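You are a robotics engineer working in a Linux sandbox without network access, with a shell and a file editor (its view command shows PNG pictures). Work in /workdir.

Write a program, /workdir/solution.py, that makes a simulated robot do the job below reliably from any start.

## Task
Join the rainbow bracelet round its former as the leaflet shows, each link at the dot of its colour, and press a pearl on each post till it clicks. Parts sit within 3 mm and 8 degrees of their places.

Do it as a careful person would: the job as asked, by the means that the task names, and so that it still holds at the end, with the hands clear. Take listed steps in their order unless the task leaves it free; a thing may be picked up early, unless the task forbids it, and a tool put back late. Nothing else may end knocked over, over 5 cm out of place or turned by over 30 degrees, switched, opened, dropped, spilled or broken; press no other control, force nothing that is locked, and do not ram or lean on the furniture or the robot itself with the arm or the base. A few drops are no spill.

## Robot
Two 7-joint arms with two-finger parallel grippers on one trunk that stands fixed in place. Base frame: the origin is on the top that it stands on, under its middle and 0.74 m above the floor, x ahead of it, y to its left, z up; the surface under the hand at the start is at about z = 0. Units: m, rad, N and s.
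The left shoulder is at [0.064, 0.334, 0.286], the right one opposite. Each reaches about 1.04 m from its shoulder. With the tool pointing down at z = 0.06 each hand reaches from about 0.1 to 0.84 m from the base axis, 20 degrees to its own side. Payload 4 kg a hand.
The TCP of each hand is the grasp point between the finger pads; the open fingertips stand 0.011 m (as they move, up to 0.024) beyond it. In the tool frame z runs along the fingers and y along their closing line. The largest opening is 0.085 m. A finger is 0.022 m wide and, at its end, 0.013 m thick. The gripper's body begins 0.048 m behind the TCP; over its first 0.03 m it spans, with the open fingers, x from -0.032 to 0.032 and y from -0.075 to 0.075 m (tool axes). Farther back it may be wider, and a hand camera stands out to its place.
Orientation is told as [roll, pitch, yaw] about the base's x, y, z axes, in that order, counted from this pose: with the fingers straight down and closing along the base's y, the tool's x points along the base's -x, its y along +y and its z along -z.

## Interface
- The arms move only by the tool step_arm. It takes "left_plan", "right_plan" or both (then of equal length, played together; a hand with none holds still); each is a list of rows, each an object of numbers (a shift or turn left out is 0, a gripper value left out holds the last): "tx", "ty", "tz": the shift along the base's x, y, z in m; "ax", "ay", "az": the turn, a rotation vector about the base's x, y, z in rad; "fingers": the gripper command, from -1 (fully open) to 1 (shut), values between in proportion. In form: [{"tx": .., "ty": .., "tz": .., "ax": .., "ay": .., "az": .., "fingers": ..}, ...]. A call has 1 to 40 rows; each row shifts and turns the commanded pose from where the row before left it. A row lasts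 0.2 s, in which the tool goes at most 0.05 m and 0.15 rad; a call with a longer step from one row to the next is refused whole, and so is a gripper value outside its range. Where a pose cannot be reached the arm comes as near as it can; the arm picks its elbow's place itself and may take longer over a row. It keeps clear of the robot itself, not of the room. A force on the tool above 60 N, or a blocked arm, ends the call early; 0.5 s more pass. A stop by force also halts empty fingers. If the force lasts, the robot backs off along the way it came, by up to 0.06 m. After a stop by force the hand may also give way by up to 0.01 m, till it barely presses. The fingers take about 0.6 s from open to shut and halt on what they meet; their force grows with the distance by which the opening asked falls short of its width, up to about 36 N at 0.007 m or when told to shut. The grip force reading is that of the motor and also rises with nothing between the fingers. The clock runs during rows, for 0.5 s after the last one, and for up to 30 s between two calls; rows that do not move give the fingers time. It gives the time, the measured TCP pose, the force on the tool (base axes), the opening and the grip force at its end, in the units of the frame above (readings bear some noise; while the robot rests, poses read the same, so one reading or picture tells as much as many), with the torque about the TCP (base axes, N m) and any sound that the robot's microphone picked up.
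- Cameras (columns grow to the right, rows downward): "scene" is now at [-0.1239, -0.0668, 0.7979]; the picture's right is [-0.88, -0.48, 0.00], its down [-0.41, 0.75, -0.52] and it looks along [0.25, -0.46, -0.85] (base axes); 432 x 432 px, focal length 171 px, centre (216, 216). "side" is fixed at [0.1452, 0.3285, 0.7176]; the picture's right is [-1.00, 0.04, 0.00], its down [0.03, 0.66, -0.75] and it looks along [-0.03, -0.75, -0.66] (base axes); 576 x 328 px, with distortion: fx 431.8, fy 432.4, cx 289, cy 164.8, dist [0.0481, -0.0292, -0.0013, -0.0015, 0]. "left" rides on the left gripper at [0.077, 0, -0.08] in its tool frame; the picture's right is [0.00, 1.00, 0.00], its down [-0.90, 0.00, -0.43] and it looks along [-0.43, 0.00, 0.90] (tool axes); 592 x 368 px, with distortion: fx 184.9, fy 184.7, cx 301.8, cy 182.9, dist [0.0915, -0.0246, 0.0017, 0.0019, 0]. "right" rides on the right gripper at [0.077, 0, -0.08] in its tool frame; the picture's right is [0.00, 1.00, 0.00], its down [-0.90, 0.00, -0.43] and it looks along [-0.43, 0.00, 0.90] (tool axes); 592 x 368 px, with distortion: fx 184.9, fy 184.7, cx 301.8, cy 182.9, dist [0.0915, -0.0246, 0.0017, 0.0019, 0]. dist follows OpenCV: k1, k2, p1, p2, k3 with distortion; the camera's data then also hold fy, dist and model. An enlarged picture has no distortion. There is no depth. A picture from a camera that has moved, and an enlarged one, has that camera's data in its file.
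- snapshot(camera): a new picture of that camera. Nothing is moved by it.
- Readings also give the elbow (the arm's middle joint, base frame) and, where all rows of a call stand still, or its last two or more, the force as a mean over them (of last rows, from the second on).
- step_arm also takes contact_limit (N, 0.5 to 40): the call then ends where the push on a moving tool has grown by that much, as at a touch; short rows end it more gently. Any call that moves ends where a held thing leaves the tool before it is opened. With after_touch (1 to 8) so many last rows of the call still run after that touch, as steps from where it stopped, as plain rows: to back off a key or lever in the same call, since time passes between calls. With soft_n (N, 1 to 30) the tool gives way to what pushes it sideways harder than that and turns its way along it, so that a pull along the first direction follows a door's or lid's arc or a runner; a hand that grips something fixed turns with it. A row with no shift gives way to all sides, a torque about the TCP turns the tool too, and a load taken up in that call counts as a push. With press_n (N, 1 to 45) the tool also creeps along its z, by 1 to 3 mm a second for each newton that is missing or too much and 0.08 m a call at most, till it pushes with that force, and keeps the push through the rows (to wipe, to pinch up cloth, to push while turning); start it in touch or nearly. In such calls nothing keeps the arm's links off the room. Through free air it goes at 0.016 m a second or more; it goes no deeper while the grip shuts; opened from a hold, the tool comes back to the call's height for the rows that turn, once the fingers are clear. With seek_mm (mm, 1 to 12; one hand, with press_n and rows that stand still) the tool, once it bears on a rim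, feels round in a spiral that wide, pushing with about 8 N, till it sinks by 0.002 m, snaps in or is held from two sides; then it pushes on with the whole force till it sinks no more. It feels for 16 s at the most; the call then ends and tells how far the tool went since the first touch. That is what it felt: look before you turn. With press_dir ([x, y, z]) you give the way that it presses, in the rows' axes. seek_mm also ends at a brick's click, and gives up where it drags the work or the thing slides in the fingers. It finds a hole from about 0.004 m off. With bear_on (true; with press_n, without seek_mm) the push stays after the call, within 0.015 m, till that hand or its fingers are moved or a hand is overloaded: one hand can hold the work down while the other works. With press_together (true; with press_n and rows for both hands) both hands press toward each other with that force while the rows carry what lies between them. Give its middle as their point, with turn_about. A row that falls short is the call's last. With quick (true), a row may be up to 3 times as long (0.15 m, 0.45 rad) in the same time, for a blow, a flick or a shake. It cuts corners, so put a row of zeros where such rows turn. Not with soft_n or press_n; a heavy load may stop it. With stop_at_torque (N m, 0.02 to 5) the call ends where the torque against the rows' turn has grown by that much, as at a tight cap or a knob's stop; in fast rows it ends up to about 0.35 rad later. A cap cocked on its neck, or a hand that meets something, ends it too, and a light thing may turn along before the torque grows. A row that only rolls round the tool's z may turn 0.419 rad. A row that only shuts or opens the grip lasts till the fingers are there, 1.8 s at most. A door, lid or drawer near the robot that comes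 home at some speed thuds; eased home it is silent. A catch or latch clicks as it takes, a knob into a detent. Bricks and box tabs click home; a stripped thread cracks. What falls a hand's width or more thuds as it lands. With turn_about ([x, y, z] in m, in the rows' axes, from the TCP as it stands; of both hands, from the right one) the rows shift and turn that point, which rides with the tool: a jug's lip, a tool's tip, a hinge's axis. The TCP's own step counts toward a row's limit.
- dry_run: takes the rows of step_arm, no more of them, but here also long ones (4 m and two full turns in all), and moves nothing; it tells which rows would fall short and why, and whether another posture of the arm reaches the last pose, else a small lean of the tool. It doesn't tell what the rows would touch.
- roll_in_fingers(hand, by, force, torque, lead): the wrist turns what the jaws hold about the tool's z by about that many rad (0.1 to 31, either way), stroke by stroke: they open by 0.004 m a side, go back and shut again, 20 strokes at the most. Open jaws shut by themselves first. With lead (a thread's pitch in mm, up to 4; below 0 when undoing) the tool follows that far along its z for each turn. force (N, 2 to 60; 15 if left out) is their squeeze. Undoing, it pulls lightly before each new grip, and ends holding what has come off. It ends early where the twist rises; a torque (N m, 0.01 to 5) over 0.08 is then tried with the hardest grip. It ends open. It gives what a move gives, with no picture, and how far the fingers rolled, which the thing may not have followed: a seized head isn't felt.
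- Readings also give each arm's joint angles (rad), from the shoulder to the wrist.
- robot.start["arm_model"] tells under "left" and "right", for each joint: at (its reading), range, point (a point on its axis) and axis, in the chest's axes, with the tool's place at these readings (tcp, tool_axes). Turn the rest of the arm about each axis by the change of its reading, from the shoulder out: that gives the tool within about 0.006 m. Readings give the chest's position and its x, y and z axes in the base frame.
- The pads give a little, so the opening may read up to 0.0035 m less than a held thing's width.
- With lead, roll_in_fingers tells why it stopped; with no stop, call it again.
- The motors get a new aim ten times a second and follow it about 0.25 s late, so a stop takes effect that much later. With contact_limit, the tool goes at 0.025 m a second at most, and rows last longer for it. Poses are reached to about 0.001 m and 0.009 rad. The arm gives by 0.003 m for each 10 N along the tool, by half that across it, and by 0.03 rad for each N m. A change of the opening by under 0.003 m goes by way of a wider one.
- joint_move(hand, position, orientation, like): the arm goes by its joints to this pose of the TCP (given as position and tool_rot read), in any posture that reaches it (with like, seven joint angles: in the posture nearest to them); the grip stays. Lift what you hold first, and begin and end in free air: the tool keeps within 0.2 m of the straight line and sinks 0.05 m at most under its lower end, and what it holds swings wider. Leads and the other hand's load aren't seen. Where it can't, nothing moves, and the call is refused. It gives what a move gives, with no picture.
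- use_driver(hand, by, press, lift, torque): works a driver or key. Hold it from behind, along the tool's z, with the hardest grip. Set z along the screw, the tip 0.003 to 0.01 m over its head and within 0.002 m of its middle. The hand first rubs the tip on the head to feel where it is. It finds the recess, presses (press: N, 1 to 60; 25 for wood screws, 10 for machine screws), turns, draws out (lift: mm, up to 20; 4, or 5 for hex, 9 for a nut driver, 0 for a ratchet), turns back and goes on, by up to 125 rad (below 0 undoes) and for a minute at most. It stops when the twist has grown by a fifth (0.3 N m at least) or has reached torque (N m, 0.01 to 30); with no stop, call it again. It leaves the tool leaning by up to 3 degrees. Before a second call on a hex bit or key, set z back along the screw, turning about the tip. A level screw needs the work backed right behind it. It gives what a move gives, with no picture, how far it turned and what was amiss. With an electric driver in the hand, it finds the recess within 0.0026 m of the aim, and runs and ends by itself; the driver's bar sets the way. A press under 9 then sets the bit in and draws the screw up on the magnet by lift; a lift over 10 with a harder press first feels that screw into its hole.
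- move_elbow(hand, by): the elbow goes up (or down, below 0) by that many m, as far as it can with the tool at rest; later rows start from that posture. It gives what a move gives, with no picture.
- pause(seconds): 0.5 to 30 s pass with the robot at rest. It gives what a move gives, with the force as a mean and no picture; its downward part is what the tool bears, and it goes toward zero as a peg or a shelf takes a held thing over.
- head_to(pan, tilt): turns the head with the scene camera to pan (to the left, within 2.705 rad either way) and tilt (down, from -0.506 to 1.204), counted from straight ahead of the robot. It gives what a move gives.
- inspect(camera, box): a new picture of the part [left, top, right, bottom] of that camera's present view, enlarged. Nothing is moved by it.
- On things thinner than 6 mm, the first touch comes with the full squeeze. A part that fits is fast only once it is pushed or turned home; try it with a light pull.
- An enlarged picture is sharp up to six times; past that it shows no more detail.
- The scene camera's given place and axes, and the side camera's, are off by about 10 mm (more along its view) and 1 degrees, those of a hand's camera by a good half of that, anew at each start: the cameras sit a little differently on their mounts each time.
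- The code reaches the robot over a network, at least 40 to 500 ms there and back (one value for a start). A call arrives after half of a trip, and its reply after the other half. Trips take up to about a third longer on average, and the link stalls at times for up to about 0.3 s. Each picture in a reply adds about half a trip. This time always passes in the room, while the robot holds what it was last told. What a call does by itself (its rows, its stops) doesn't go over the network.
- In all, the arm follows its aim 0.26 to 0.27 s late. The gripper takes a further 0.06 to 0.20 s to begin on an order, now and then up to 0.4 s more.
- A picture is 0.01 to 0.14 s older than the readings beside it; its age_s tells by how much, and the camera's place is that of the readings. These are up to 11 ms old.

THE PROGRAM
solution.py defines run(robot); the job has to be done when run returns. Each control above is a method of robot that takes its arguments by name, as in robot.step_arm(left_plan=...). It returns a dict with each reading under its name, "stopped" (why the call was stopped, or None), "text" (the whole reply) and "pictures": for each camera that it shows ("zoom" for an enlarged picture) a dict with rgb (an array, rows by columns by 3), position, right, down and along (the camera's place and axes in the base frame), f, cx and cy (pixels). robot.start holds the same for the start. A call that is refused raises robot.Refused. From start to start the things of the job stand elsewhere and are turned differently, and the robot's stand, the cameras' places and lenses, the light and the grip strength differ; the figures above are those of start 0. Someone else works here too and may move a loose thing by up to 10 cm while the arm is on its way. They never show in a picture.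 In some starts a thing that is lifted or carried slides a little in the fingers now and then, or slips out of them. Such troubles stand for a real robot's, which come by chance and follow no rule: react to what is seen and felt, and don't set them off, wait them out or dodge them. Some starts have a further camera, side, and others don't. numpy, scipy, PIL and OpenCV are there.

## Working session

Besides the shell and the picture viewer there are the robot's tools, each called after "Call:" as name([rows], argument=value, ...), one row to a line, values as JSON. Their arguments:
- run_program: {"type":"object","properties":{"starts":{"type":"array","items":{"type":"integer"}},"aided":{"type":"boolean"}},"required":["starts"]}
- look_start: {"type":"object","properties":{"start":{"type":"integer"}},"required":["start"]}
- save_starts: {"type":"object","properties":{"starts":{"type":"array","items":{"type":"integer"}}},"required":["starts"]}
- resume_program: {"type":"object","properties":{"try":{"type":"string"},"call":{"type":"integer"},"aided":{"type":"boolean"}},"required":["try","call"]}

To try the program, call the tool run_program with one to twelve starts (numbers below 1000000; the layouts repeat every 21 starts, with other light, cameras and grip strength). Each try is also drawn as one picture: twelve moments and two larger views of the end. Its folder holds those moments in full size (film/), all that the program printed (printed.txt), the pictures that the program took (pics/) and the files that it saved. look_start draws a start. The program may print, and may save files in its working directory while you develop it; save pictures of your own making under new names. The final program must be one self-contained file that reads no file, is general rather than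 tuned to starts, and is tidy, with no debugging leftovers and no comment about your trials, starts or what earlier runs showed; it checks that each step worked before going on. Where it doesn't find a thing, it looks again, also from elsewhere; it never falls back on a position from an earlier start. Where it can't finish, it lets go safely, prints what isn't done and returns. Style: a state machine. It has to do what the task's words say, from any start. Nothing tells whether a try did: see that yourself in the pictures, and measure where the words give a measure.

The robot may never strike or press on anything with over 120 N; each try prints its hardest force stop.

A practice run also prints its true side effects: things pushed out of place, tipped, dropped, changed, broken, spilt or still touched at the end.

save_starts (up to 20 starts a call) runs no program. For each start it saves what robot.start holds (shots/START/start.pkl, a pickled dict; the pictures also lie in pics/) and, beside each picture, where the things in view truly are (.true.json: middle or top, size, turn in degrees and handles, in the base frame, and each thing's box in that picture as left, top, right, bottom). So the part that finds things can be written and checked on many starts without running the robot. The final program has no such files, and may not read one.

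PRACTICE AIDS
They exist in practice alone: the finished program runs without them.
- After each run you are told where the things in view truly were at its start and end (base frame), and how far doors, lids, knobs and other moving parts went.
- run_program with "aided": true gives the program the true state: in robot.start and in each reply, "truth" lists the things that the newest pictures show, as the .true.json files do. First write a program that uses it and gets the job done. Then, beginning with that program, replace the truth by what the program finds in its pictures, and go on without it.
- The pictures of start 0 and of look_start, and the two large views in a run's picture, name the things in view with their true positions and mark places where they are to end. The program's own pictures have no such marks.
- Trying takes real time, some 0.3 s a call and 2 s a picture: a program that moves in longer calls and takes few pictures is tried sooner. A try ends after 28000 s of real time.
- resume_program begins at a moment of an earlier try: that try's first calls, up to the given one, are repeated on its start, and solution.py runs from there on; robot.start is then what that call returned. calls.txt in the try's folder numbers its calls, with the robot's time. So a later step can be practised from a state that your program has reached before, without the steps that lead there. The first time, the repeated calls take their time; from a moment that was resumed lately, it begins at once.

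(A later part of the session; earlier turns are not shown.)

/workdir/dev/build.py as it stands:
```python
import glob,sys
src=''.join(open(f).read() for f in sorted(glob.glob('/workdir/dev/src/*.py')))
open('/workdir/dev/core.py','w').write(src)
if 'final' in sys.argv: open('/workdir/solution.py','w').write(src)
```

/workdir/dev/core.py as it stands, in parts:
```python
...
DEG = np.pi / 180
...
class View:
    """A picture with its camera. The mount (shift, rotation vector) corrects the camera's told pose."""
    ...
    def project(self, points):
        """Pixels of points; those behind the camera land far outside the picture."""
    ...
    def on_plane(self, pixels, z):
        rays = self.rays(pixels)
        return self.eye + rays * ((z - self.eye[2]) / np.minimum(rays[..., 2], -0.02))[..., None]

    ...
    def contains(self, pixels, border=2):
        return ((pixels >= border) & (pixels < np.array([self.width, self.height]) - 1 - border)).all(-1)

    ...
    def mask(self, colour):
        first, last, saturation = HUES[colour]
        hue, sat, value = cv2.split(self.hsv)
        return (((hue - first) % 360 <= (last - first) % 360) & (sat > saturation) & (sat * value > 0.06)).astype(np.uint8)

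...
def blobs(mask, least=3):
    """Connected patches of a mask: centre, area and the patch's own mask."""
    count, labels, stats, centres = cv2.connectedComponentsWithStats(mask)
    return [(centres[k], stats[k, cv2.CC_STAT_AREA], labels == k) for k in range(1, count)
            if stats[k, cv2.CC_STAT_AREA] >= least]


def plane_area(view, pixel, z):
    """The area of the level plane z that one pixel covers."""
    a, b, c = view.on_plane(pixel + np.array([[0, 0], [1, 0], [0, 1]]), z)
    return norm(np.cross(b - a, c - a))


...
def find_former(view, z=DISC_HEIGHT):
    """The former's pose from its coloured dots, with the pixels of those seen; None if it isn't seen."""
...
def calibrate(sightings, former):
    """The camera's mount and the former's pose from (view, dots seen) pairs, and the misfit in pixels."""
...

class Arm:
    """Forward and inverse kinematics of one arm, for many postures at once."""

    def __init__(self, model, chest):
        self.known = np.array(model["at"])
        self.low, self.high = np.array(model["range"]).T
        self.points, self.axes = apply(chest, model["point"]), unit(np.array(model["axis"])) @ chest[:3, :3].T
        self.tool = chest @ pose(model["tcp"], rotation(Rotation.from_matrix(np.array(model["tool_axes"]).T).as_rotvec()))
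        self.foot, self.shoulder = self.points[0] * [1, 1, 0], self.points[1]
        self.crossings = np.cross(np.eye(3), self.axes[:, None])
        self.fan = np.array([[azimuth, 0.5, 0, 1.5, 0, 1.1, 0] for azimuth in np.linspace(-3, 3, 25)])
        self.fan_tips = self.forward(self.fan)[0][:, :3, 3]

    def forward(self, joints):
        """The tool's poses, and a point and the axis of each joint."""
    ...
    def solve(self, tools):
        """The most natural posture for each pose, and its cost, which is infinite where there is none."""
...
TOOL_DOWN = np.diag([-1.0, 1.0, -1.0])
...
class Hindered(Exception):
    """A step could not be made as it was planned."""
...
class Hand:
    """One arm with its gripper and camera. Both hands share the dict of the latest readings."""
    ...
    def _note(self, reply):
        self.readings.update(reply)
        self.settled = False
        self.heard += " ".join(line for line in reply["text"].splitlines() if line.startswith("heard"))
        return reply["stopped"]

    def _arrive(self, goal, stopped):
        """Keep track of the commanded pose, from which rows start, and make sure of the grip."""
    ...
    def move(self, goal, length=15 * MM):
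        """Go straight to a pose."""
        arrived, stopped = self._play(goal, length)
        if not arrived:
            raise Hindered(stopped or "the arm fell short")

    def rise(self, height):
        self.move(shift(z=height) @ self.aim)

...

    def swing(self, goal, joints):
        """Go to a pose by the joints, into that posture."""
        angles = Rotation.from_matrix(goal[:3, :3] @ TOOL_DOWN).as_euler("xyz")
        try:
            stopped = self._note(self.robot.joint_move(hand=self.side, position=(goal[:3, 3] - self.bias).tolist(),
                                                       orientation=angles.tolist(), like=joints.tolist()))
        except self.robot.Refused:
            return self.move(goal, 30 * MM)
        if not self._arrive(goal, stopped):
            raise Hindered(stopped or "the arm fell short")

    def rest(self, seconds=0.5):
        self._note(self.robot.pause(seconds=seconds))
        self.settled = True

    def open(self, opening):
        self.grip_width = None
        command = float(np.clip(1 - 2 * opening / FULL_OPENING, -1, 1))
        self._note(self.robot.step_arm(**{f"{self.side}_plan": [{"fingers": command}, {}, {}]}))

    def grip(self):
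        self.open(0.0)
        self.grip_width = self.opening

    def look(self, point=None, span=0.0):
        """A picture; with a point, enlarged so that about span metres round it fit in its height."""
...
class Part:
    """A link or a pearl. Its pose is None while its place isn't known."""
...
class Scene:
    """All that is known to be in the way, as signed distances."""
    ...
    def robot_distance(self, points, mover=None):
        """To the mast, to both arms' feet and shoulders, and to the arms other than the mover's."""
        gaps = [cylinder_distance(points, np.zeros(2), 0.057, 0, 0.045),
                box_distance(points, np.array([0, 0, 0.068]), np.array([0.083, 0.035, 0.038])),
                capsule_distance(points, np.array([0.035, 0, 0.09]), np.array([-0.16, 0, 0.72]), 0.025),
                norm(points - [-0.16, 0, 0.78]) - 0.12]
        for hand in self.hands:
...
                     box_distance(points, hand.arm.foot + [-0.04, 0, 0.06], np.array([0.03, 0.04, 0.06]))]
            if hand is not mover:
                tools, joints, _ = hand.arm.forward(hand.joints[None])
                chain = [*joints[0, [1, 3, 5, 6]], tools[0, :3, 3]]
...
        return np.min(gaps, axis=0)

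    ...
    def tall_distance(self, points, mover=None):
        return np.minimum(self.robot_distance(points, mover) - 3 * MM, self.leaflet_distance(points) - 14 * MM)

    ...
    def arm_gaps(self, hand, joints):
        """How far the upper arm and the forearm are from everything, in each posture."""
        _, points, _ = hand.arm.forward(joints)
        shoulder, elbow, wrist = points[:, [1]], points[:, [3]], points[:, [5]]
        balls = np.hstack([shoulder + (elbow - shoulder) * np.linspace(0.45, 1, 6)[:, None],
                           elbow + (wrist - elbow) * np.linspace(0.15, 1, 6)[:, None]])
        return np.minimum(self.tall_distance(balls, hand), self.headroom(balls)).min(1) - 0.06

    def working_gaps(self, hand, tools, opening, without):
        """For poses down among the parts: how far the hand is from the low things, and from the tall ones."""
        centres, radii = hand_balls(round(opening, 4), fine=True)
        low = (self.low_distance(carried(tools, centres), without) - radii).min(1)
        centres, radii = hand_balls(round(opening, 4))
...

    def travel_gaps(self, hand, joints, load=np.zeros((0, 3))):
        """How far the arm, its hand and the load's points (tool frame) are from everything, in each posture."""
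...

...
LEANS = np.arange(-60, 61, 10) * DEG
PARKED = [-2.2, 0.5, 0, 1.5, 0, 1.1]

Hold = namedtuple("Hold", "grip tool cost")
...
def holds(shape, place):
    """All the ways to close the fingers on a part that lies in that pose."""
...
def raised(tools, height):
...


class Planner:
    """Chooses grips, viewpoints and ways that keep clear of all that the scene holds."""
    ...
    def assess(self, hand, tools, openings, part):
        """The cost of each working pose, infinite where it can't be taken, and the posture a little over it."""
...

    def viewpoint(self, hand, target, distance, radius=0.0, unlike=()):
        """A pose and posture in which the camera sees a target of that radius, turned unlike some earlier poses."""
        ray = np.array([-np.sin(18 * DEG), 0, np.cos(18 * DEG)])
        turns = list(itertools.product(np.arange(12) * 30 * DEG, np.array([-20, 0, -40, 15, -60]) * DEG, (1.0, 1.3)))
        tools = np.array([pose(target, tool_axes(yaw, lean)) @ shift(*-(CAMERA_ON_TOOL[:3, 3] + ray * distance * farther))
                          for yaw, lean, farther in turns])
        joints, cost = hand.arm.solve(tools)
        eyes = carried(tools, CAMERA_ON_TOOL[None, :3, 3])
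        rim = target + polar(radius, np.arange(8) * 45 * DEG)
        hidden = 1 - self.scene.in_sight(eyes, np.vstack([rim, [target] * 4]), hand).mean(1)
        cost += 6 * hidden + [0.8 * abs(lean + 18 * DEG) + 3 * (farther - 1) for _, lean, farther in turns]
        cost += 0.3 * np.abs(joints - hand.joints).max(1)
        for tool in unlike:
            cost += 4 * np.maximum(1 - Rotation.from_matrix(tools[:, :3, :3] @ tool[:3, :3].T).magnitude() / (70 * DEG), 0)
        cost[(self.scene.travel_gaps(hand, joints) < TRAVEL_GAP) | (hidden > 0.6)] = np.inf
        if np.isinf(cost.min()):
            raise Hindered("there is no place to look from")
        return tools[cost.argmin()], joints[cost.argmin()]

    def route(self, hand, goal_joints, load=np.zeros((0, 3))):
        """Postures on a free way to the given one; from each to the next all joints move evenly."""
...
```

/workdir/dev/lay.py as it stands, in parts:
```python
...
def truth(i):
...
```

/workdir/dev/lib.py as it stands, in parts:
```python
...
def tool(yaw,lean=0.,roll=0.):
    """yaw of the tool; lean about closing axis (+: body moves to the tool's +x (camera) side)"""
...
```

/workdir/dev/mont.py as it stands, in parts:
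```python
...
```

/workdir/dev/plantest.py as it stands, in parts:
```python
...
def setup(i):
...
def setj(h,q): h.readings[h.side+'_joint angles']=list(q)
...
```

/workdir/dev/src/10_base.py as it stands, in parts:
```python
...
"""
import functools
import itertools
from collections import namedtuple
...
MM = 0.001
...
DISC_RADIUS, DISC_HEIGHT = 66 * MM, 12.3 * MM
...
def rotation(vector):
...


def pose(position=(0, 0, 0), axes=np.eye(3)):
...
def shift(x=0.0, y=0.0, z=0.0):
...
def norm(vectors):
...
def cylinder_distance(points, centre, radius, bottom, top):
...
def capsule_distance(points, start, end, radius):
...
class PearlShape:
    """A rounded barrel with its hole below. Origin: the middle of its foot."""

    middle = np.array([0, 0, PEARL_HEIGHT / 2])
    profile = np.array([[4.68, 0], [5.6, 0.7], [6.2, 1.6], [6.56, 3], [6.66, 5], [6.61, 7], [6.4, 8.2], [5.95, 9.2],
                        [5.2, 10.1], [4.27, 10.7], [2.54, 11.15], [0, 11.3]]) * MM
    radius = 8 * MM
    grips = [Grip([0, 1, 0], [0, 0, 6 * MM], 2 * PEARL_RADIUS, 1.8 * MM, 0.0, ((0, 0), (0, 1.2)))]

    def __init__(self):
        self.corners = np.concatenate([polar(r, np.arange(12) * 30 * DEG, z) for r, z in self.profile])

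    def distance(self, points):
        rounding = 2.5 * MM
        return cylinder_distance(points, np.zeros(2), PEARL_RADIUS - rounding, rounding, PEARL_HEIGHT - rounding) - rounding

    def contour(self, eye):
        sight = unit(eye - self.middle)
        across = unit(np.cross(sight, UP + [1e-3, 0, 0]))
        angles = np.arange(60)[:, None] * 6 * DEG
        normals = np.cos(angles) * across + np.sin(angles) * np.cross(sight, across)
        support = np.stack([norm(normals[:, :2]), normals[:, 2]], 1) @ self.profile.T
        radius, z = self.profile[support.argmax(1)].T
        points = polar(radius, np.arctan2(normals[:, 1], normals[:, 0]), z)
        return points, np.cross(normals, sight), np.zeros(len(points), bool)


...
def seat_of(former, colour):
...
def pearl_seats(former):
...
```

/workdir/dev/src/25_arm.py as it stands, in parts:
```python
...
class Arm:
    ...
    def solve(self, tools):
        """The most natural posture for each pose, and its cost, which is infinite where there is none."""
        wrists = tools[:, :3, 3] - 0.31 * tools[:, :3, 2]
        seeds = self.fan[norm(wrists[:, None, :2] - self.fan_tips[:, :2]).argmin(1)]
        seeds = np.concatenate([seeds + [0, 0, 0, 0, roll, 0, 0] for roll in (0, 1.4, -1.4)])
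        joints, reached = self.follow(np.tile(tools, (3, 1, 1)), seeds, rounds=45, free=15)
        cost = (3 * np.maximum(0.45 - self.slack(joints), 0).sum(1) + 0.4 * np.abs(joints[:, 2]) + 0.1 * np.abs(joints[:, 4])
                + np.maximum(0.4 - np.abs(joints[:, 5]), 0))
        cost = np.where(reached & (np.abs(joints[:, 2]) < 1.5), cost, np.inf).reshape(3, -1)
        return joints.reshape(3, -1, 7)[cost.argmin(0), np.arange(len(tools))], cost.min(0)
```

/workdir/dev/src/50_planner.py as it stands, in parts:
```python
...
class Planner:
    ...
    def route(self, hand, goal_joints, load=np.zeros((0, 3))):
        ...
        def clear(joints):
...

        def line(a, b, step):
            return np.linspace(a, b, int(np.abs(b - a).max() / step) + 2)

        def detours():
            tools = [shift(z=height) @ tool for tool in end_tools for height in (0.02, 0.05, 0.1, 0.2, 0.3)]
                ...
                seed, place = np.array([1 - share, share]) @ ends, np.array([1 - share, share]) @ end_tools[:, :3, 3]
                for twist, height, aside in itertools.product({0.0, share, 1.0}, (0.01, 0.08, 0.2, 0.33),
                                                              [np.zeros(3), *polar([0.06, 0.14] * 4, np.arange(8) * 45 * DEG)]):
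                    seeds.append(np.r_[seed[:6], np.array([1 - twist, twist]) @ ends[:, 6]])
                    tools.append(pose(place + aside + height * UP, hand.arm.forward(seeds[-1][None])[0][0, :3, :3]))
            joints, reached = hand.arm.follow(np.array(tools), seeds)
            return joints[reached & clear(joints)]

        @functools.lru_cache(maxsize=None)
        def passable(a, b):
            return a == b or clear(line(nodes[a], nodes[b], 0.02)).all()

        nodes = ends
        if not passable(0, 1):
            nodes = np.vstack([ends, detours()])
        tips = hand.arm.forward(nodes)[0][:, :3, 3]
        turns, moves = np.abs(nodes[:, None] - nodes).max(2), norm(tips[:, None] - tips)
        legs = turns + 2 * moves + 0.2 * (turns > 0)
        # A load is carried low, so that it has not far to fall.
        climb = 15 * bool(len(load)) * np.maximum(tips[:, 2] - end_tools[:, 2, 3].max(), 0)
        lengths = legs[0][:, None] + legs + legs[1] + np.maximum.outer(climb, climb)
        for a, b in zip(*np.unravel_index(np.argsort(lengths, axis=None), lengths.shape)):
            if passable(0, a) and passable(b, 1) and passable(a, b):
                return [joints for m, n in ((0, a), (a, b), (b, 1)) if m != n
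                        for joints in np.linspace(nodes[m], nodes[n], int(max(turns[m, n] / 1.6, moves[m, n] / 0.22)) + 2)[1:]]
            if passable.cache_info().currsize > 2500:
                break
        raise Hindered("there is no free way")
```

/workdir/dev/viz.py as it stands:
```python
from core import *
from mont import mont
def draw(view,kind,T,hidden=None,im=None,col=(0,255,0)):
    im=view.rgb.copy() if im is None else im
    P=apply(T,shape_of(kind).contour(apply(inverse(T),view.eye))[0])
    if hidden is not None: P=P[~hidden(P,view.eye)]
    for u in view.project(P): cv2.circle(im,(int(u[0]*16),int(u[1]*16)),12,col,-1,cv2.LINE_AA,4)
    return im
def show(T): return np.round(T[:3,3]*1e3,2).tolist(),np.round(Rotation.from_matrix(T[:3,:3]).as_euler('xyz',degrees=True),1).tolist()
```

```bash
cd /workdir/dev && cat > diag2.py <<'E'
from plantest import *
for L in (1,12):
  for wi in (0,1):
    sc,hands,rd=setup(L); w,hp=hands[wi],hands[1-wi]; setj(hp,np.r_[PARKED,0]); pl=Planner(sc); print('==',L,w.side)
    sc.parts=[p for p in sc.parts if p.seated]
    todo=[(k,seat_of(sc.former,k)) for k in LEAFLET_ORDER]+[('pearl',S) for S in sorted(pearl_seats(sc.former),key=lambda S:norm(S[:3,3]-hands[1].arm.foot))[:4]]
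    for k,S in todo:
        p=Part(k,S); H=list(holds(p.shape,S)); T=np.array([shift(z=0.0115*(h.grip.width>0.045))@h.tool for h in H]); op=np.array([h.grip.width+RELEASE_PLAY for h in H])
        c,q=pl.assess(w,T,op,p); g=np.array([np.min(sc.working_gaps(w,raised(np.array([t]*2),np.array([0,0.05])),o,p),axis=1) for t,o in zip(T,op)])
        lean=np.degrees(np.arctan2(-T[:,2,0],-T[:,2,2]))
        o=np.argsort(c)[:5] if np.isfinite(c).any() else np.argsort(-g.min(1))[:5]
        print(k,np.isfinite(c).sum(),' | '.join(f'w{H[i].grip.width*1e3:.0f} l{lean[i]:.0f} c{c[i]:.2f} low{g[i,0]*1e3:.1f} tall{g[i,1]*1e3:.1f}'+('' if np.isfinite(c[i]) else f' ik{w.arm.solve(T[i][None])[1][0]:.1f} arm{sc.arm_gaps(w,w.arm.solve(T[i][None])[0])[0]*1e3:.0f}') for i in o))
        sc.parts.append(p)
E
python3 diag2.py
```

```text
== 1 left
blue 29 w14 l20 c0.36 low4.7 tall21.6 | w14 l-40 c0.39 low4.7 tall19.8 | w14 l-50 c0.46 low4.7 tall18.9 | w14 l40 c0.51 low4.7 tall19.8 | w14 l20 c0.57 low2.7 tall20.9
yellow 38 w14 l20 c0.19 low4.7 tall38.6 | w14 l30 c0.22 low4.7 tall44.1 | w14 l10 c0.30 low4.7 tall20.5 | w14 l-40 c0.33 low4.7 tall40.1 | w14 l40 c0.33 low4.7 tall42.2
orange 50 w48 l10 c0.08 low6.6 tall45.9 | w48 l10 c0.13 low5.2 tall48.5 | w48 l10 c0.15 low4.6 tall45.6 | w48 l20 c0.16 low6.2 tall50.6 | w48 l-20 c0.16 low6.2 tall29.6
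green 32 w48 l60 c0.54 low4.2 tall16.0 | w48 l30 c0.55 low4.6 tall12.6 | w48 l50 c0.56 low4.3 tall14.5 | w48 l40 c0.56 low4.5 tall13.2 | w48 l-50 c0.56 low4.3 tall14.5
purple 66 w14 l10 c0.17 low4.7 tall38.4 | w14 l20 c0.17 low4.7 tall54.1 | w14 l30 c0.19 low4.7 tall53.7 | w14 l-30 c0.19 low4.7 tall42.0 | w14 l40 c0.20 low4.7 tall52.0
pearl 48 w13 l60 c0.59 low3.7 tall15.8 | w13 l50 c0.63 low3.7 tall13.8 | w13 l-50 c0.63 low3.7 tall13.8 | w13 l40 c0.66 low3.8 tall12.2 | w13 l30 c0.67 low3.8 tall11.1
pearl 56 w13 l40 c0.30 low4.9 tall22.6 | w13 l40 c0.34 low4.2 tall22.9 | w13 l-40 c0.37 low4.9 tall18.2 | w13 l-40 c0.40 low4.2 tall18.9 | w13 l20 c0.44 low4.9 tall13.8
pearl 89 w13 l20 c0.16 low5.8 tall37.6 | w13 l30 c0.17 low6.0 tall42.1 | w13 l30 c0.20 low5.3 tall42.8 | w13 l20 c0.20 low4.9 tall39.0 | w13 l40 c0.20 low6.0 tall43.2
pearl 115 w13 l20 c0.14 low5.8 tall49.1 | w13 l30 c0.16 low6.0 tall48.9 | w13 l10 c0.16 low5.1 tall35.6 | w13 l40 c0.17 low6.0 tall49.9 | w13 l-40 c0.17 low6.0 tall49.9
== 1 right
blue 30 w14 l50 c0.78 low4.7 tall18.9 | w14 l50 c0.99 low2.7 tall18.6 | w14 l40 c1.15 low4.7 tall19.8 | w14 l-50 c1.20 low4.7 tall18.9 | w14 l40 c1.34 low2.7 tall20.1
yellow 38 w14 l50 c0.40 low4.7 tall41.4 | w14 l50 c0.60 low2.7 tall41.0 | w14 l40 c0.79 low4.7 tall42.2 | w14 l-50 c0.82 low4.7 tall41.4 | w14 l-60 c0.97 low1.8 tall40.5
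orange 44 w48 l60 c0.18 low4.1 tall52.9 | w48 l50 c0.36 low4.3 tall51.5 | w48 l50 c0.40 low3.5 tall54.4 | w48 l60 c0.42 low2.2 tall55.0 | w48 l60 c0.46 low2.1 tall51.8
green 24 w48 l60 c0.57 low4.2 tall16.0 | w48 l60 c0.73 low4.4 tall11.4 | w48 l60 c0.76 low2.7 tall14.8 | w48 l60 c0.77 low2.1 tall18.3 | w48 l50 c0.98 low4.3 tall14.5
purple 26 w14 l50 c0.34 low4.7 tall51.2 | w14 l50 c0.54 low2.7 tall50.9 | w14 l-50 c0.69 low4.7 tall51.2 | w14 l40 c0.73 low4.7 tall52.0 | w14 l-50 c0.89 low2.7 tall50.9
pearl 40 w13 l60 c0.59 low3.7 tall15.8 | w13 l60 c0.76 low2.5 tall15.1 | w13 l60 c0.89 low3.7 tall8.9 | w13 l-60 c1.01 low3.7 tall15.8 | w13 l50 c1.02 low3.7 tall13.8
pearl 68 w13 l60 c0.29 low4.1 tall26.3 | w13 l60 c0.44 low2.8 tall25.6 | w13 l60 c0.45 low5.9 tall16.6 | w13 l60 c0.50 low5.2 tall16.0 | w13 l60 c0.52 low3.7 tall18.0
pearl 64 w13 l60 c0.20 low4.1 tall36.7 | w13 l50 c0.31 low6.0 tall43.4 | w13 l50 c0.34 low5.4 tall43.1 | w13 l60 c0.35 low2.8 tall36.1 | w13 l50 c0.44 low4.8 tall38.6
pearl 87 w13 l60 c0.11 low4.8 tall62.2 | w13 l60 c0.19 low3.7 tall61.5 | w13 l50 c0.20 low4.8 tall60.2 | w13 l60 c0.21 low3.7 tall52.3 | w13 l50 c0.25 low4.0 tall60.0
== 12 left
blue 0 w41 l30 cinf low9.9 tall2.8 ikinf arm10 | w41 l-60 cinf low3.5 tall2.1 ikinf arm-201 | w41 l-50 cinf low6.0 tall2.0 ikinf arm-101 | w41 l50 cinf low6.0 tall2.0 ikinf arm-138 | w41 l40 cinf low8.8 tall2.0 ikinf arm-12
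yellow 14 w14 l20 c0.19 low4.7 tall37.8 | w14 l30 c0.20 low4.7 tall37.4 | w14 l-30 c0.24 low4.7 tall27.9 | w14 l10 c0.27 low4.7 tall22.6 | w14 l20 c0.38 low2.7 tall37.1
orange 33 w48 l10 c0.09 low6.6 tall39.9 | w48 l10 c0.13 low5.2 tall43.0 | w48 l10 c0.16 low4.6 tall39.5 | w48 l10 c0.21 low4.1 tall36.0 | w14 l-50 c0.27 low4.7 tall40.6
green 0 w14 l20 cinf low4.7 tall8.3 ikinf arm10 | w14 l30 cinf low4.7 tall10.3 ikinf arm-110 | w14 l-40 cinf low4.7 tall8.5 ikinf arm-126 | w14 l40 cinf low4.7 tall8.5 ikinf arm-193 | w14 l50 cinf low4.7 tall7.6 ikinf arm-218
purple 15 w14 l30 c0.27 low4.7 tall25.8 | w14 l40 c0.30 low4.7 tall24.0 | w14 l-50 c0.32 low4.7 tall23.1 | w14 l50 c0.32 low4.7 tall23.1 | w14 l20 c0.32 low4.7 tall20.2
pearl 0 w13 l-60 cinf low3.7 tall0.2 ikinf arm-211 | w13 l60 cinf low3.7 tall0.2 ikinf arm-222 | w13 l60 cinf low2.5 tall-0.5 ikinf arm-222 | w13 l-60 cinf low2.5 tall-0.5 ikinf arm-211 | w13 l-50 cinf low3.7 tall-1.8 ikinf arm-119
pearl 14 w13 l-60 c0.80 low4.1 tall8.0 | w13 l60 c0.80 low4.1 tall8.0 | w13 l-50 c0.87 low4.5 tall6.1 | w13 l50 c0.87 low4.5 tall6.1 | w13 l40 c0.95 low4.9 tall4.4
pearl 30 w13 l-40 c0.37 low4.9 tall18.1 | w13 l40 c0.37 low4.9 tall18.1 | w13 l-40 c0.41 low4.2 tall18.3 | w13 l40 c0.41 low4.2 tall18.3 | w13 l-50 c0.49 low3.7 tall19.2
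pearl 78 w13 l20 c0.15 low5.8 tall30.9 | w13 l20 c0.18 low4.9 tall32.2 | w13 l-50 c0.21 low4.8 tall41.9 | w13 l50 c0.21 low4.8 tall41.9 | w13 l40 c0.23 low4.4 tall40.2
== 12 right
blue 4 w41 l50 c1.71 low6.0 tall2.0 | w41 l-60 c1.84 low3.5 tall2.1 | w41 l-50 c2.07 low6.0 tall2.0 | w41 l40 c2.07 low8.8 tall2.0 | w14 l-60 cinf low0.5 tall-15.5 ik1.1 arm32
yellow 34 w14 l50 c0.54 low4.7 tall35.1 | w41 l-60 c0.61 low13.6 tall24.1 | w41 l-60 c0.66 low14.1 tall22.4 | w41 l50 c0.66 low13.8 tall24.1 | w41 l-60 c0.67 low12.1 tall21.6
orange 44 w48 l60 c0.16 low4.1 tall63.0 | w48 l50 c0.25 low4.3 tall61.6 | w48 l50 c0.29 low3.5 tall64.7 | w48 l60 c0.41 low2.2 tall65.4 | w48 l60 c0.44 low2.1 tall61.9
green 9 w14 l50 c1.25 low4.7 tall7.6 | w14 l50 c1.48 low2.7 tall7.3 | w14 l40 c1.60 low4.7 tall8.5 | w14 l-50 c1.61 low4.7 tall7.6 | w14 l-60 c1.66 low1.8 tall6.7
purple 9 w14 l50 c0.67 low4.7 tall23.1 | w14 l50 c0.88 low2.7 tall22.8 | w14 l40 c1.06 low4.7 tall24.0 | w14 l-50 c1.08 low4.7 tall23.1 | w14 l-60 c1.10 low1.8 tall20.8
pearl 0 w13 l-60 cinf low3.7 tall0.2 ik0.7 arm57 | w13 l60 cinf low3.7 tall0.2 ik0.3 arm59 | w13 l60 cinf low2.5 tall-0.5 ik0.3 arm59 | w13 l-60 cinf low2.5 tall-0.5 ik0.7 arm57 | w13 l-50 cinf low3.7 tall-1.8 ik1.1 arm58
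pearl 12 w13 l60 c0.92 low4.1 tall8.0 | w13 l60 c1.11 low2.8 tall7.3 | w13 l-60 c1.33 low4.1 tall8.0 | w13 l50 c1.40 low4.5 tall6.1 | w13 l50 c1.50 low3.5 tall5.8
pearl 70 w13 l60 c0.12 low5.9 tall30.9 | w13 l60 c0.15 low5.2 tall30.2 | w13 l60 c0.19 low4.8 tall29.0 | w13 l60 c0.28 low3.7 tall28.3 | w13 l60 c0.49 low4.1 tall21.0
pearl 80 w13 l60 c0.11 low5.9 tall35.2 | w13 l60 c0.14 low5.2 tall34.5 | w13 l50 c0.40 low4.8 tall41.9 | w13 l60 c0.45 low4.8 tall12.8 | w13 l50 c0.45 low4.0 tall41.7
```

```bash
cd /workdir
python3 - <<'E'
p='/workdir/dev/src/40_scene.py'; s=open(p).read()
s=s.replace('''        """To the mast, to both arms' feet and shoulders, and to the arms other than the mover's."""''','''        """To the mast, to both arms' feet and shoulders, and to the arm that is parked while the mover works."""''')
s=s.replace('''            gaps += [cylinder_distance(points, hand.arm.foot, 0.048, 0, 0.3), norm(points - hand.arm.shoulder) - 0.066,''','''            gaps += [cylinder_distance(points, hand.arm.foot, 0.047, 0, 0.3), norm(points - hand.arm.shoulder) - 0.066,''')
s=s.replace('''            if hand is not mover:
                tools, joints, _ = hand.arm.forward(hand.joints[None])
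                chain = [*joints[0, [1, 3, 5, 6]], tools[0, :3, 3]]
                gaps += [capsule_distance(points, a, b, radius) for a, b, radius in zip(chain, chain[1:], (0.062, 0.065, 0.06, 0.1))]
''','''            if hand is not mover:
                gaps.append(capsule_distance(points, hand.arm.shoulder, hand.arm.parked_elbow, 0.062))
''')
s=s.replace("mover) - 3 * MM","mover) - 2 * MM")
open(p,'w').write(s)
p='/workdir/dev/src/25_arm.py'; s=open(p).read()
s=s.replace('''        self.fan_tips = self.forward(self.fan)[0][:, :3, 3]
''','''        self.fan_tips = self.forward(self.fan)[0][:, :3, 3]
        self.parked_elbow = self.forward(np.array([[*PARKED, 0]]))[1][0, 3]
''').replace('''class Arm:''','''PARKED = (-2.2, 0.5, 0, 1.5, 0, 1.1)  # Swung back and outward; the last joint may stand as it likes.


class Arm:''')
open(p,'w').write(s)
p='/workdir/dev/src/10_base.py'; s=open(p).read()
s=s.replace("((0, 0), (0, 1.2)))]","((0, 0), (0, 1.2), (2, 0), (-2, 0)))]"); open(p,'w').write(s)
p='/workdir/dev/src/50_planner.py'; s=open(p).read()
s=s.replace("PARKED = [-2.2, 0.5, 0, 1.5, 0, 1.1]\n","")
s=s.replace('''        """A pose and posture in which the camera sees a target of that radius, turned unlike some earlier poses."""''','''        """A way to where the camera sees a target of that radius, turned unlike some earlier poses of the tool."""''')
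s=s.replace('''        if np.isinf(cost.min()):
            raise Hindered("there is no place to look from")
        return tools[cost.argmin()], joints[cost.argmin()]
''','''        for best in np.argsort(cost)[:min(4, np.isfinite(cost).sum())]:
            with contextlib.suppress(Hindered):
                return self.route(hand, joints[best])
        raise Hindered("there is no place to look from")
''').replace("def viewpoint(","def way_to_look(")
open(p,'w').write(s)
p='/workdir/dev/src/10_base.py'; s=open(p).read()
s=s.replace("import functools\n","import contextlib\nimport functools\n"); open(p,'w').write(s)
p='/workdir/dev/src/30_hand.py'; s=open(p).read()
a=s.index("    def swing("); b=s.index("    def rest(")
s=s[:a]+'''    def swing(self, postures):
        """Go through postures, by the joints."""
        for goal, joints in zip(self.arm.forward(np.array(postures))[0], postures):
            angles = Rotation.from_matrix(goal[:3, :3] @ TOOL_DOWN).as_euler("xyz")
            try:
                stopped = self._note(self.robot.joint_move(hand=self.side, position=(goal[:3, 3] - self.bias).tolist(),
                                                           orientation=angles.tolist(), like=joints.tolist()))
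            except self.robot.Refused:
                self.move(goal, 30 * MM)
                continue
            if not self._arrive(goal, stopped):
                raise Hindered(stopped or "the arm fell short")

'''+s[b:]
open(p,'w').write(s)
E
python3 dev/build.py; cd dev; cat > t4.py <<'E'
from plantest import *
sc,hands,rd=setup(1); w,hp=hands; pl=Planner(sc); seen=[]
import core
for h in hands:
  seen=[]
  for d in (0.40,0.19,0.19,0.19,0.40):
    t=time.time(); r=pl.way_to_look(h,sc.former[:3,3],d,0.06,seen); T=h.arm.forward(r[-1][None])[0][0]; seen.append(T); setj(h,r[-1]); print(len(r),np.round(r[-1],2),show(pose(T[:3,3],T[:3,:3]@TOOL_DOWN)),round(time.time()-t,1))
# wood blobs in head pictures
import glob
for i in list(range(23))+[29,33,41,50]:
    v=View(pickle.load(open(f'/workdir/shots/{i}/start.pkl','rb'))['pictures']['scene']); o=[]
    for c,a,m in blobs(cv2.morphologyEx(v.mask('wood'),cv2.MORPH_OPEN,np.ones((3,3),np.uint8)),20):
        p=v.on_plane(c,DISC_HEIGHT); r=a*plane_area(v,c,DISC_HEIGHT)/(np.pi*DISC_RADIUS**2)
        if 0.1<r<3 and norm(p)<1: o.append((np.round(p[:2],2).tolist(),round(r,2)))
    print(i,o)
E
python3 t4.py
```

```text
2 [ 1.14  0.65  0.    0.98 -0.35  1.48  1.51] ([206.17, -239.37, 310.26], [-0.0, 20.0, 30.0]) 0.6
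2 [ 1.59  0.64  0.09  1.77  0.25  0.44 -0.69] ([129.44, -224.18, 100.39], [0.0, 20.0, 120.0]) 1.2
2 [ 1.25  0.83 -0.04  1.27 -0.27  1.   -1.65] ([162.41, -264.64, 114.01], [-0.0, -15.0, -150.0]) 1.3
1 [ 1.56  0.71  0.29  1.54 -0.39  0.69 -2.66] ([155.2, -260.48, 114.01], [-0.0, -15.0, -90.0]) 0.6
2 [ 1.33  0.81 -0.01  0.62  0.01  1.72 -1.34] ([201.81, -268.8, 312.42], [0.0, 0.0, -180.0]) 59.0
2 [ 1.55 -0.23  0.04  2.11  0.2   1.56 -2.6 ] ([125.77, -217.83, 310.26], [-0.0, 20.0, 120.0]) 0.6
2 [ 1.27  0.75  0.52  2.1  -0.18  1.07 -2.71] ([194.47, -200.78, 77.46], [0.0, 40.0, 60.0]) 0.6
4 [-0.57  0.73 -0.46  2.19  0.05  0.93  2.68] ([223.22, -308.07, 77.46], [-0.0, 40.0, -30.0]) 1.9
1 [-1.66  0.96 -0.5   2.15  0.03  1.1   2.68] ([155.2, -403.03, 89.02], [-0.0, 60.0, -90.0]) 0.6
2 [ 0.54 -0.36 -0.01  2.12 -0.    1.39 -0.02] ([195.56, -245.5, 312.42], [-0.0, -0.0, -150.0]) 0.6
0 [([0.16, -0.28], np.float64(0.76))]
1 [([0.16, -0.26], np.float64(0.89))]
2 [([0.16, -0.26], np.float64(0.81))]
3 [([0.13, -0.28], np.float64(0.7))]
4 [([0.15, -0.26], np.float64(0.75))]
5 [([0.13, -0.25], np.float64(0.8))]
6 [([0.14, -0.25], np.float64(0.79))]
7 [([0.16, -0.29], np.float64(0.79))]
8 [([0.45, 0.04], np.float64(0.89))]
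9 [([0.17, -0.27], np.float64(0.81))]
10 [([0.14, -0.27], np.float64(0.62))]
11 [([0.15, -0.3], np.float64(0.83))]
12 [([0.15, -0.32], np.float64(0.48))]
13 [([0.18, -0.29], np.float64(0.78))]
14 [([0.16, -0.27], np.float64(0.76))]
15 [([0.15, -0.27], np.float64(0.85))]
16 [([0.16, -0.28], np.float64(0.75))]
17 [([0.16, -0.26], np.float64(0.81))]
18 [([0.15, -0.27], np.float64(0.86))]
19 [([0.16, -0.25], np.float64(0.41))]
20 [([0.16, -0.33], np.float64(0.54))]
21 [([0.13, -0.27], np.float64(0.84))]
22 [([0.15, -0.25], np.float64(0.89))]
29 [([0.43, 0.08], np.float64(0.67))]
33 [([0.17, -0.32], np.float64(0.52))]
41 [([0.16, -0.34], np.float64(0.62))]
50 [([0.45, 0.06], np.float64(0.8))]
```

```bash
cd /workdir && python3 - <<'E'
p='/workdir/dev/src/50_planner.py'; s=open(p).read()
a=s.index("        @functools.lru_cache(maxsize=None)\n        def passable"); 
s=s[:a]+'''        @functools.lru_cache(maxsize=None)
        def passable(a, b):
            return clear(np.linspace(nodes[a], nodes[b], int(np.abs(nodes[b] - nodes[a]).max() / 0.02) + 2)).all()

        nodes = ends
        if not passable(0, 1):
            nodes = np.vstack([ends, detours()])
        tips = hand.arm.forward(nodes)[0][:, :3, 3]
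        turns, moves = np.abs(nodes[:, None] - nodes).max(2), norm(tips[:, None] - tips)
        legs = turns + 2 * moves + 0.2 * (turns > 0)
        # A load is carried low, so that it has not far to fall.
        climb = 15 * bool(len(load)) * np.maximum(tips[:, 2] - end_tools[:, 2, 3].max(), 0)
        lengths = legs[0][:, None] + legs + legs[1] + np.maximum.outer(climb, climb)
        first, last = (clear(np.linspace(end, nodes, 8).reshape(-1, 7)).reshape(8, -1).all(0) for end in ends)
        lengths[~np.outer(first, last)] = np.inf
        ways = np.argsort(lengths, axis=None)[:np.isfinite(lengths).sum()]
        for way in ways[np.unique(np.geomspace(1, len(ways), 400).astype(int)) - 1] if len(ways) else ():
            a, b = divmod(way, len(nodes))
            if passable(0, a) and passable(b, 1) and passable(a, b):
                return [joints for m, n in ((0, a), (a, b), (b, 1)) if m != n
                        for joints in np.linspace(nodes[m], nodes[n], int(max(turns[m, n] / 1.6, moves[m, n] / 0.22)) + 2)[1:]]
        raise Hindered("there is no free way")
'''
s=s.replace('''        def line(a, b, step):
            return np.linspace(a, b, int(np.abs(b - a).max() / step) + 2)

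''','')
open(p,'w').write(s)
E
python3 dev/build.py; cd dev; python3 t4.py | head -10
```

```text
2 [ 1.14  0.65  0.    0.98 -0.35  1.48  1.51] ([206.17, -239.37, 310.26], [-0.0, 20.0, 30.0]) 0.6
2 [ 1.59  0.64  0.09  1.77  0.25  0.44 -0.69] ([129.44, -224.18, 100.39], [0.0, 20.0, 120.0]) 2.0
2 [ 1.25  0.83 -0.04  1.27 -0.27  1.   -1.65] ([162.41, -264.64, 114.01], [-0.0, -15.0, -150.0]) 2.3
1 [ 1.56  0.71  0.29  1.54 -0.39  0.69 -2.66] ([155.2, -260.48, 114.01], [-0.0, -15.0, -90.0]) 0.6
2 [ 1.33  0.81 -0.01  0.62  0.01  1.72 -1.34] ([201.81, -268.8, 312.42], [0.0, 0.0, -180.0]) 10.8
2 [ 1.55 -0.23  0.04  2.11  0.2   1.56 -2.6 ] ([125.77, -217.83, 310.26], [-0.0, 20.0, 120.0]) 0.6
2 [ 1.27  0.75  0.52  2.1  -0.18  1.07 -2.71] ([194.47, -200.78, 77.46], [0.0, 40.0, 60.0]) 0.6
4 [-0.57  0.73 -0.46  2.19  0.05  0.93  2.68] ([223.22, -308.07, 77.46], [-0.0, 40.0, -30.0]) 2.2
1 [-1.66  0.96 -0.5   2.15  0.03  1.1   2.68] ([155.2, -403.03, 89.02], [-0.0, 60.0, -90.0]) 0.6
2 [ 0.54 -0.36 -0.01  2.12 -0.    1.39 -0.02] ([195.56, -245.5, 312.42], [-0.0, -0.0, -150.0]) 0.6
```

```bash
cd /workdir/dev; cat > t5.py <<'E'
from plantest import *
sc,hands,rd=setup(1); w,hp=hands; pl=Planner(sc); seen=[]
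R=pl.route
def route(h,q,load=np.zeros((0,3))):
    try: return R(h,q,load)
    except Hindered:
        T=h.arm.forward(q[None])[0][0]; print('fail',np.round(q,2),show(pose(T[:3,3],T[:3,:3]@TOOL_DOWN)),np.round(sc.travel_gaps(h,np.linspace(h.joints,q,12))*1e3)); raise
pl.route=route
for d in (0.40,0.19,0.19,0.19,0.40):
    t=time.time(); r=pl.way_to_look(w,sc.former[:3,3],d,0.06,seen); T=w.arm.forward(r[-1][None])[0][0]; seen.append(T); setj(w,r[-1])
E
python3 t5.py
```

```text
fail [ 2.35  0.74  0.01  1.7   1.04  1.32 -2.44] ([-49.71, -150.49, 202.72], [0.0, 60.0, 150.0]) [ 19.  20.  28.  26.  -2. -29. -55. -71. -54. -28.  -1.  26.]
fail [ 2.5   0.64 -0.01  1.52  0.92  1.58 -2.28] ([-119.25, -110.35, 291.9], [0.0, 60.0, 150.0]) [ 19.  12.  21.  16. -14. -43. -66. -51. -23.   6.  37.  48.]
```

```bash
cd /workdir && python3 - <<'E'
p='/workdir/dev/src/25_arm.py'; s=open(p).read()
s=s.replace('''        cost = np.where(reached & (np.abs(joints[:, 2]) < 1.5), cost, np.inf).reshape(3, -1)
''','''        cost = np.where(reached & (np.abs(joints[:, 2]) < 1.5), cost, np.inf).reshape(3, -1)
        cost += 25 * np.maximum(self.foot[0] - 0.05 - wrists[:, 0], 0)
''').replace('''"""The most natural posture for each pose, and its cost, which is infinite where there is none."""''','''"""The most natural posture for each pose, and its cost: high behind the robot, infinite out of reach."""''')
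open(p,'w').write(s)
E
python3 dev/build.py; cat > solution.py <<'E'
import sys,re,pickle,time; sys.path.insert(0,'/workdir/dev')
from viz import *
def run(robot):
    rd=dict(robot.start); hands=[Hand(robot,s,rd) for s in ('left','right')]; sc=Scene(hands); pl=Planner(sc); D=dict(truth=robot.start['truth'],head=robot.start['pictures']['scene'],views=[])
    def keep(tag,h,v):
        D['views'].append(dict(tag=tag,side=h.side,rgb=v.rgb,told=v.told,focal=v.focal,centre=v.centre,dist=v.distortion,opening=h.opening,bias=h.bias)); return v
    for h in hands:
        if h.pose[2,3]<0.34: h.rise(0.34-h.pose[2,3])
    v=View(robot.start['pictures']['scene'])
    C=[v.on_plane(c,DISC_HEIGHT) for c,a,m in blobs(cv2.morphologyEx(v.mask('wood'),cv2.MORPH_OPEN,np.ones((3,3),np.uint8)),20) if 0.25<a*plane_area(v,c,DISC_HEIGHT)/(np.pi*DISC_RADIUS**2)<1.5 and norm(v.on_plane(c,0))<1]
    c=C[0]; hands.sort(key=lambda h:-norm(h.arm.foot-c)); w,hp=hands
    hp.swing(pl.route(hp,np.r_[PARKED,hp.joints[6]]))
    D['head2']=robot.snapshot(camera='scene')['pictures']['scene']
    lf=[x for x in robot.start['truth'] if 'leaflet' in x['name']][0]; L=pose([*lf['centre'][:2],0],rotation([0,0,(lf['yaw']+90)*DEG]))@shift(x=-0.0965)
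    both=int(rd['left_position'][0]*1e4)%2==0
    for h in (w,hp) if both else (w,):
        seen=[];S=[]
        if h is hp: w.swing(pl.route(w,np.r_[PARKED,w.joints[6]]))
        for d in (0.40,0.19,0.19,0.19,0.40):
            h.swing(pl.way_to_look(h,c,d,0.06,seen)); seen.append(h.pose)
            if d>0.3: keep('plain',h,h.look())
            v=keep('former',h,h.look(c,0.16 if S else 0.2)); f=find_former(v); print(h.side,d,np.round(h.joints,2),f and len(f[1]),rd['time'])
            if f: S.append((v,f[1])); F=f[0]; c=F[:3,3]
            sc.leaflet=L; sc.former=F
        h.mount,F,e=calibrate(S,F); print('cal',h.side,np.round(h.mount*1e3,1),show(F),round(e,2),np.round(h.bias*1e3,2)); D['mount_'+h.side]=h.mount; D['former_'+h.side]=F
        if h is w:
            v=h.look(); T=rd['truth']; D['truth2']=T
            for x in [x for x in T if x['name']=='bracelet link']+[x for x in T if x['name']=='pearl cap'][1::3]:
                if v.contains(v.project(np.array(x['centre'])),5): keep(x['name'],h,h.look(np.array(x['centre']),0.1)); D['views'][-1]['true']=x
        pickle.dump(D,open('data.pkl','wb'))
E
```

```text
(no output)
```

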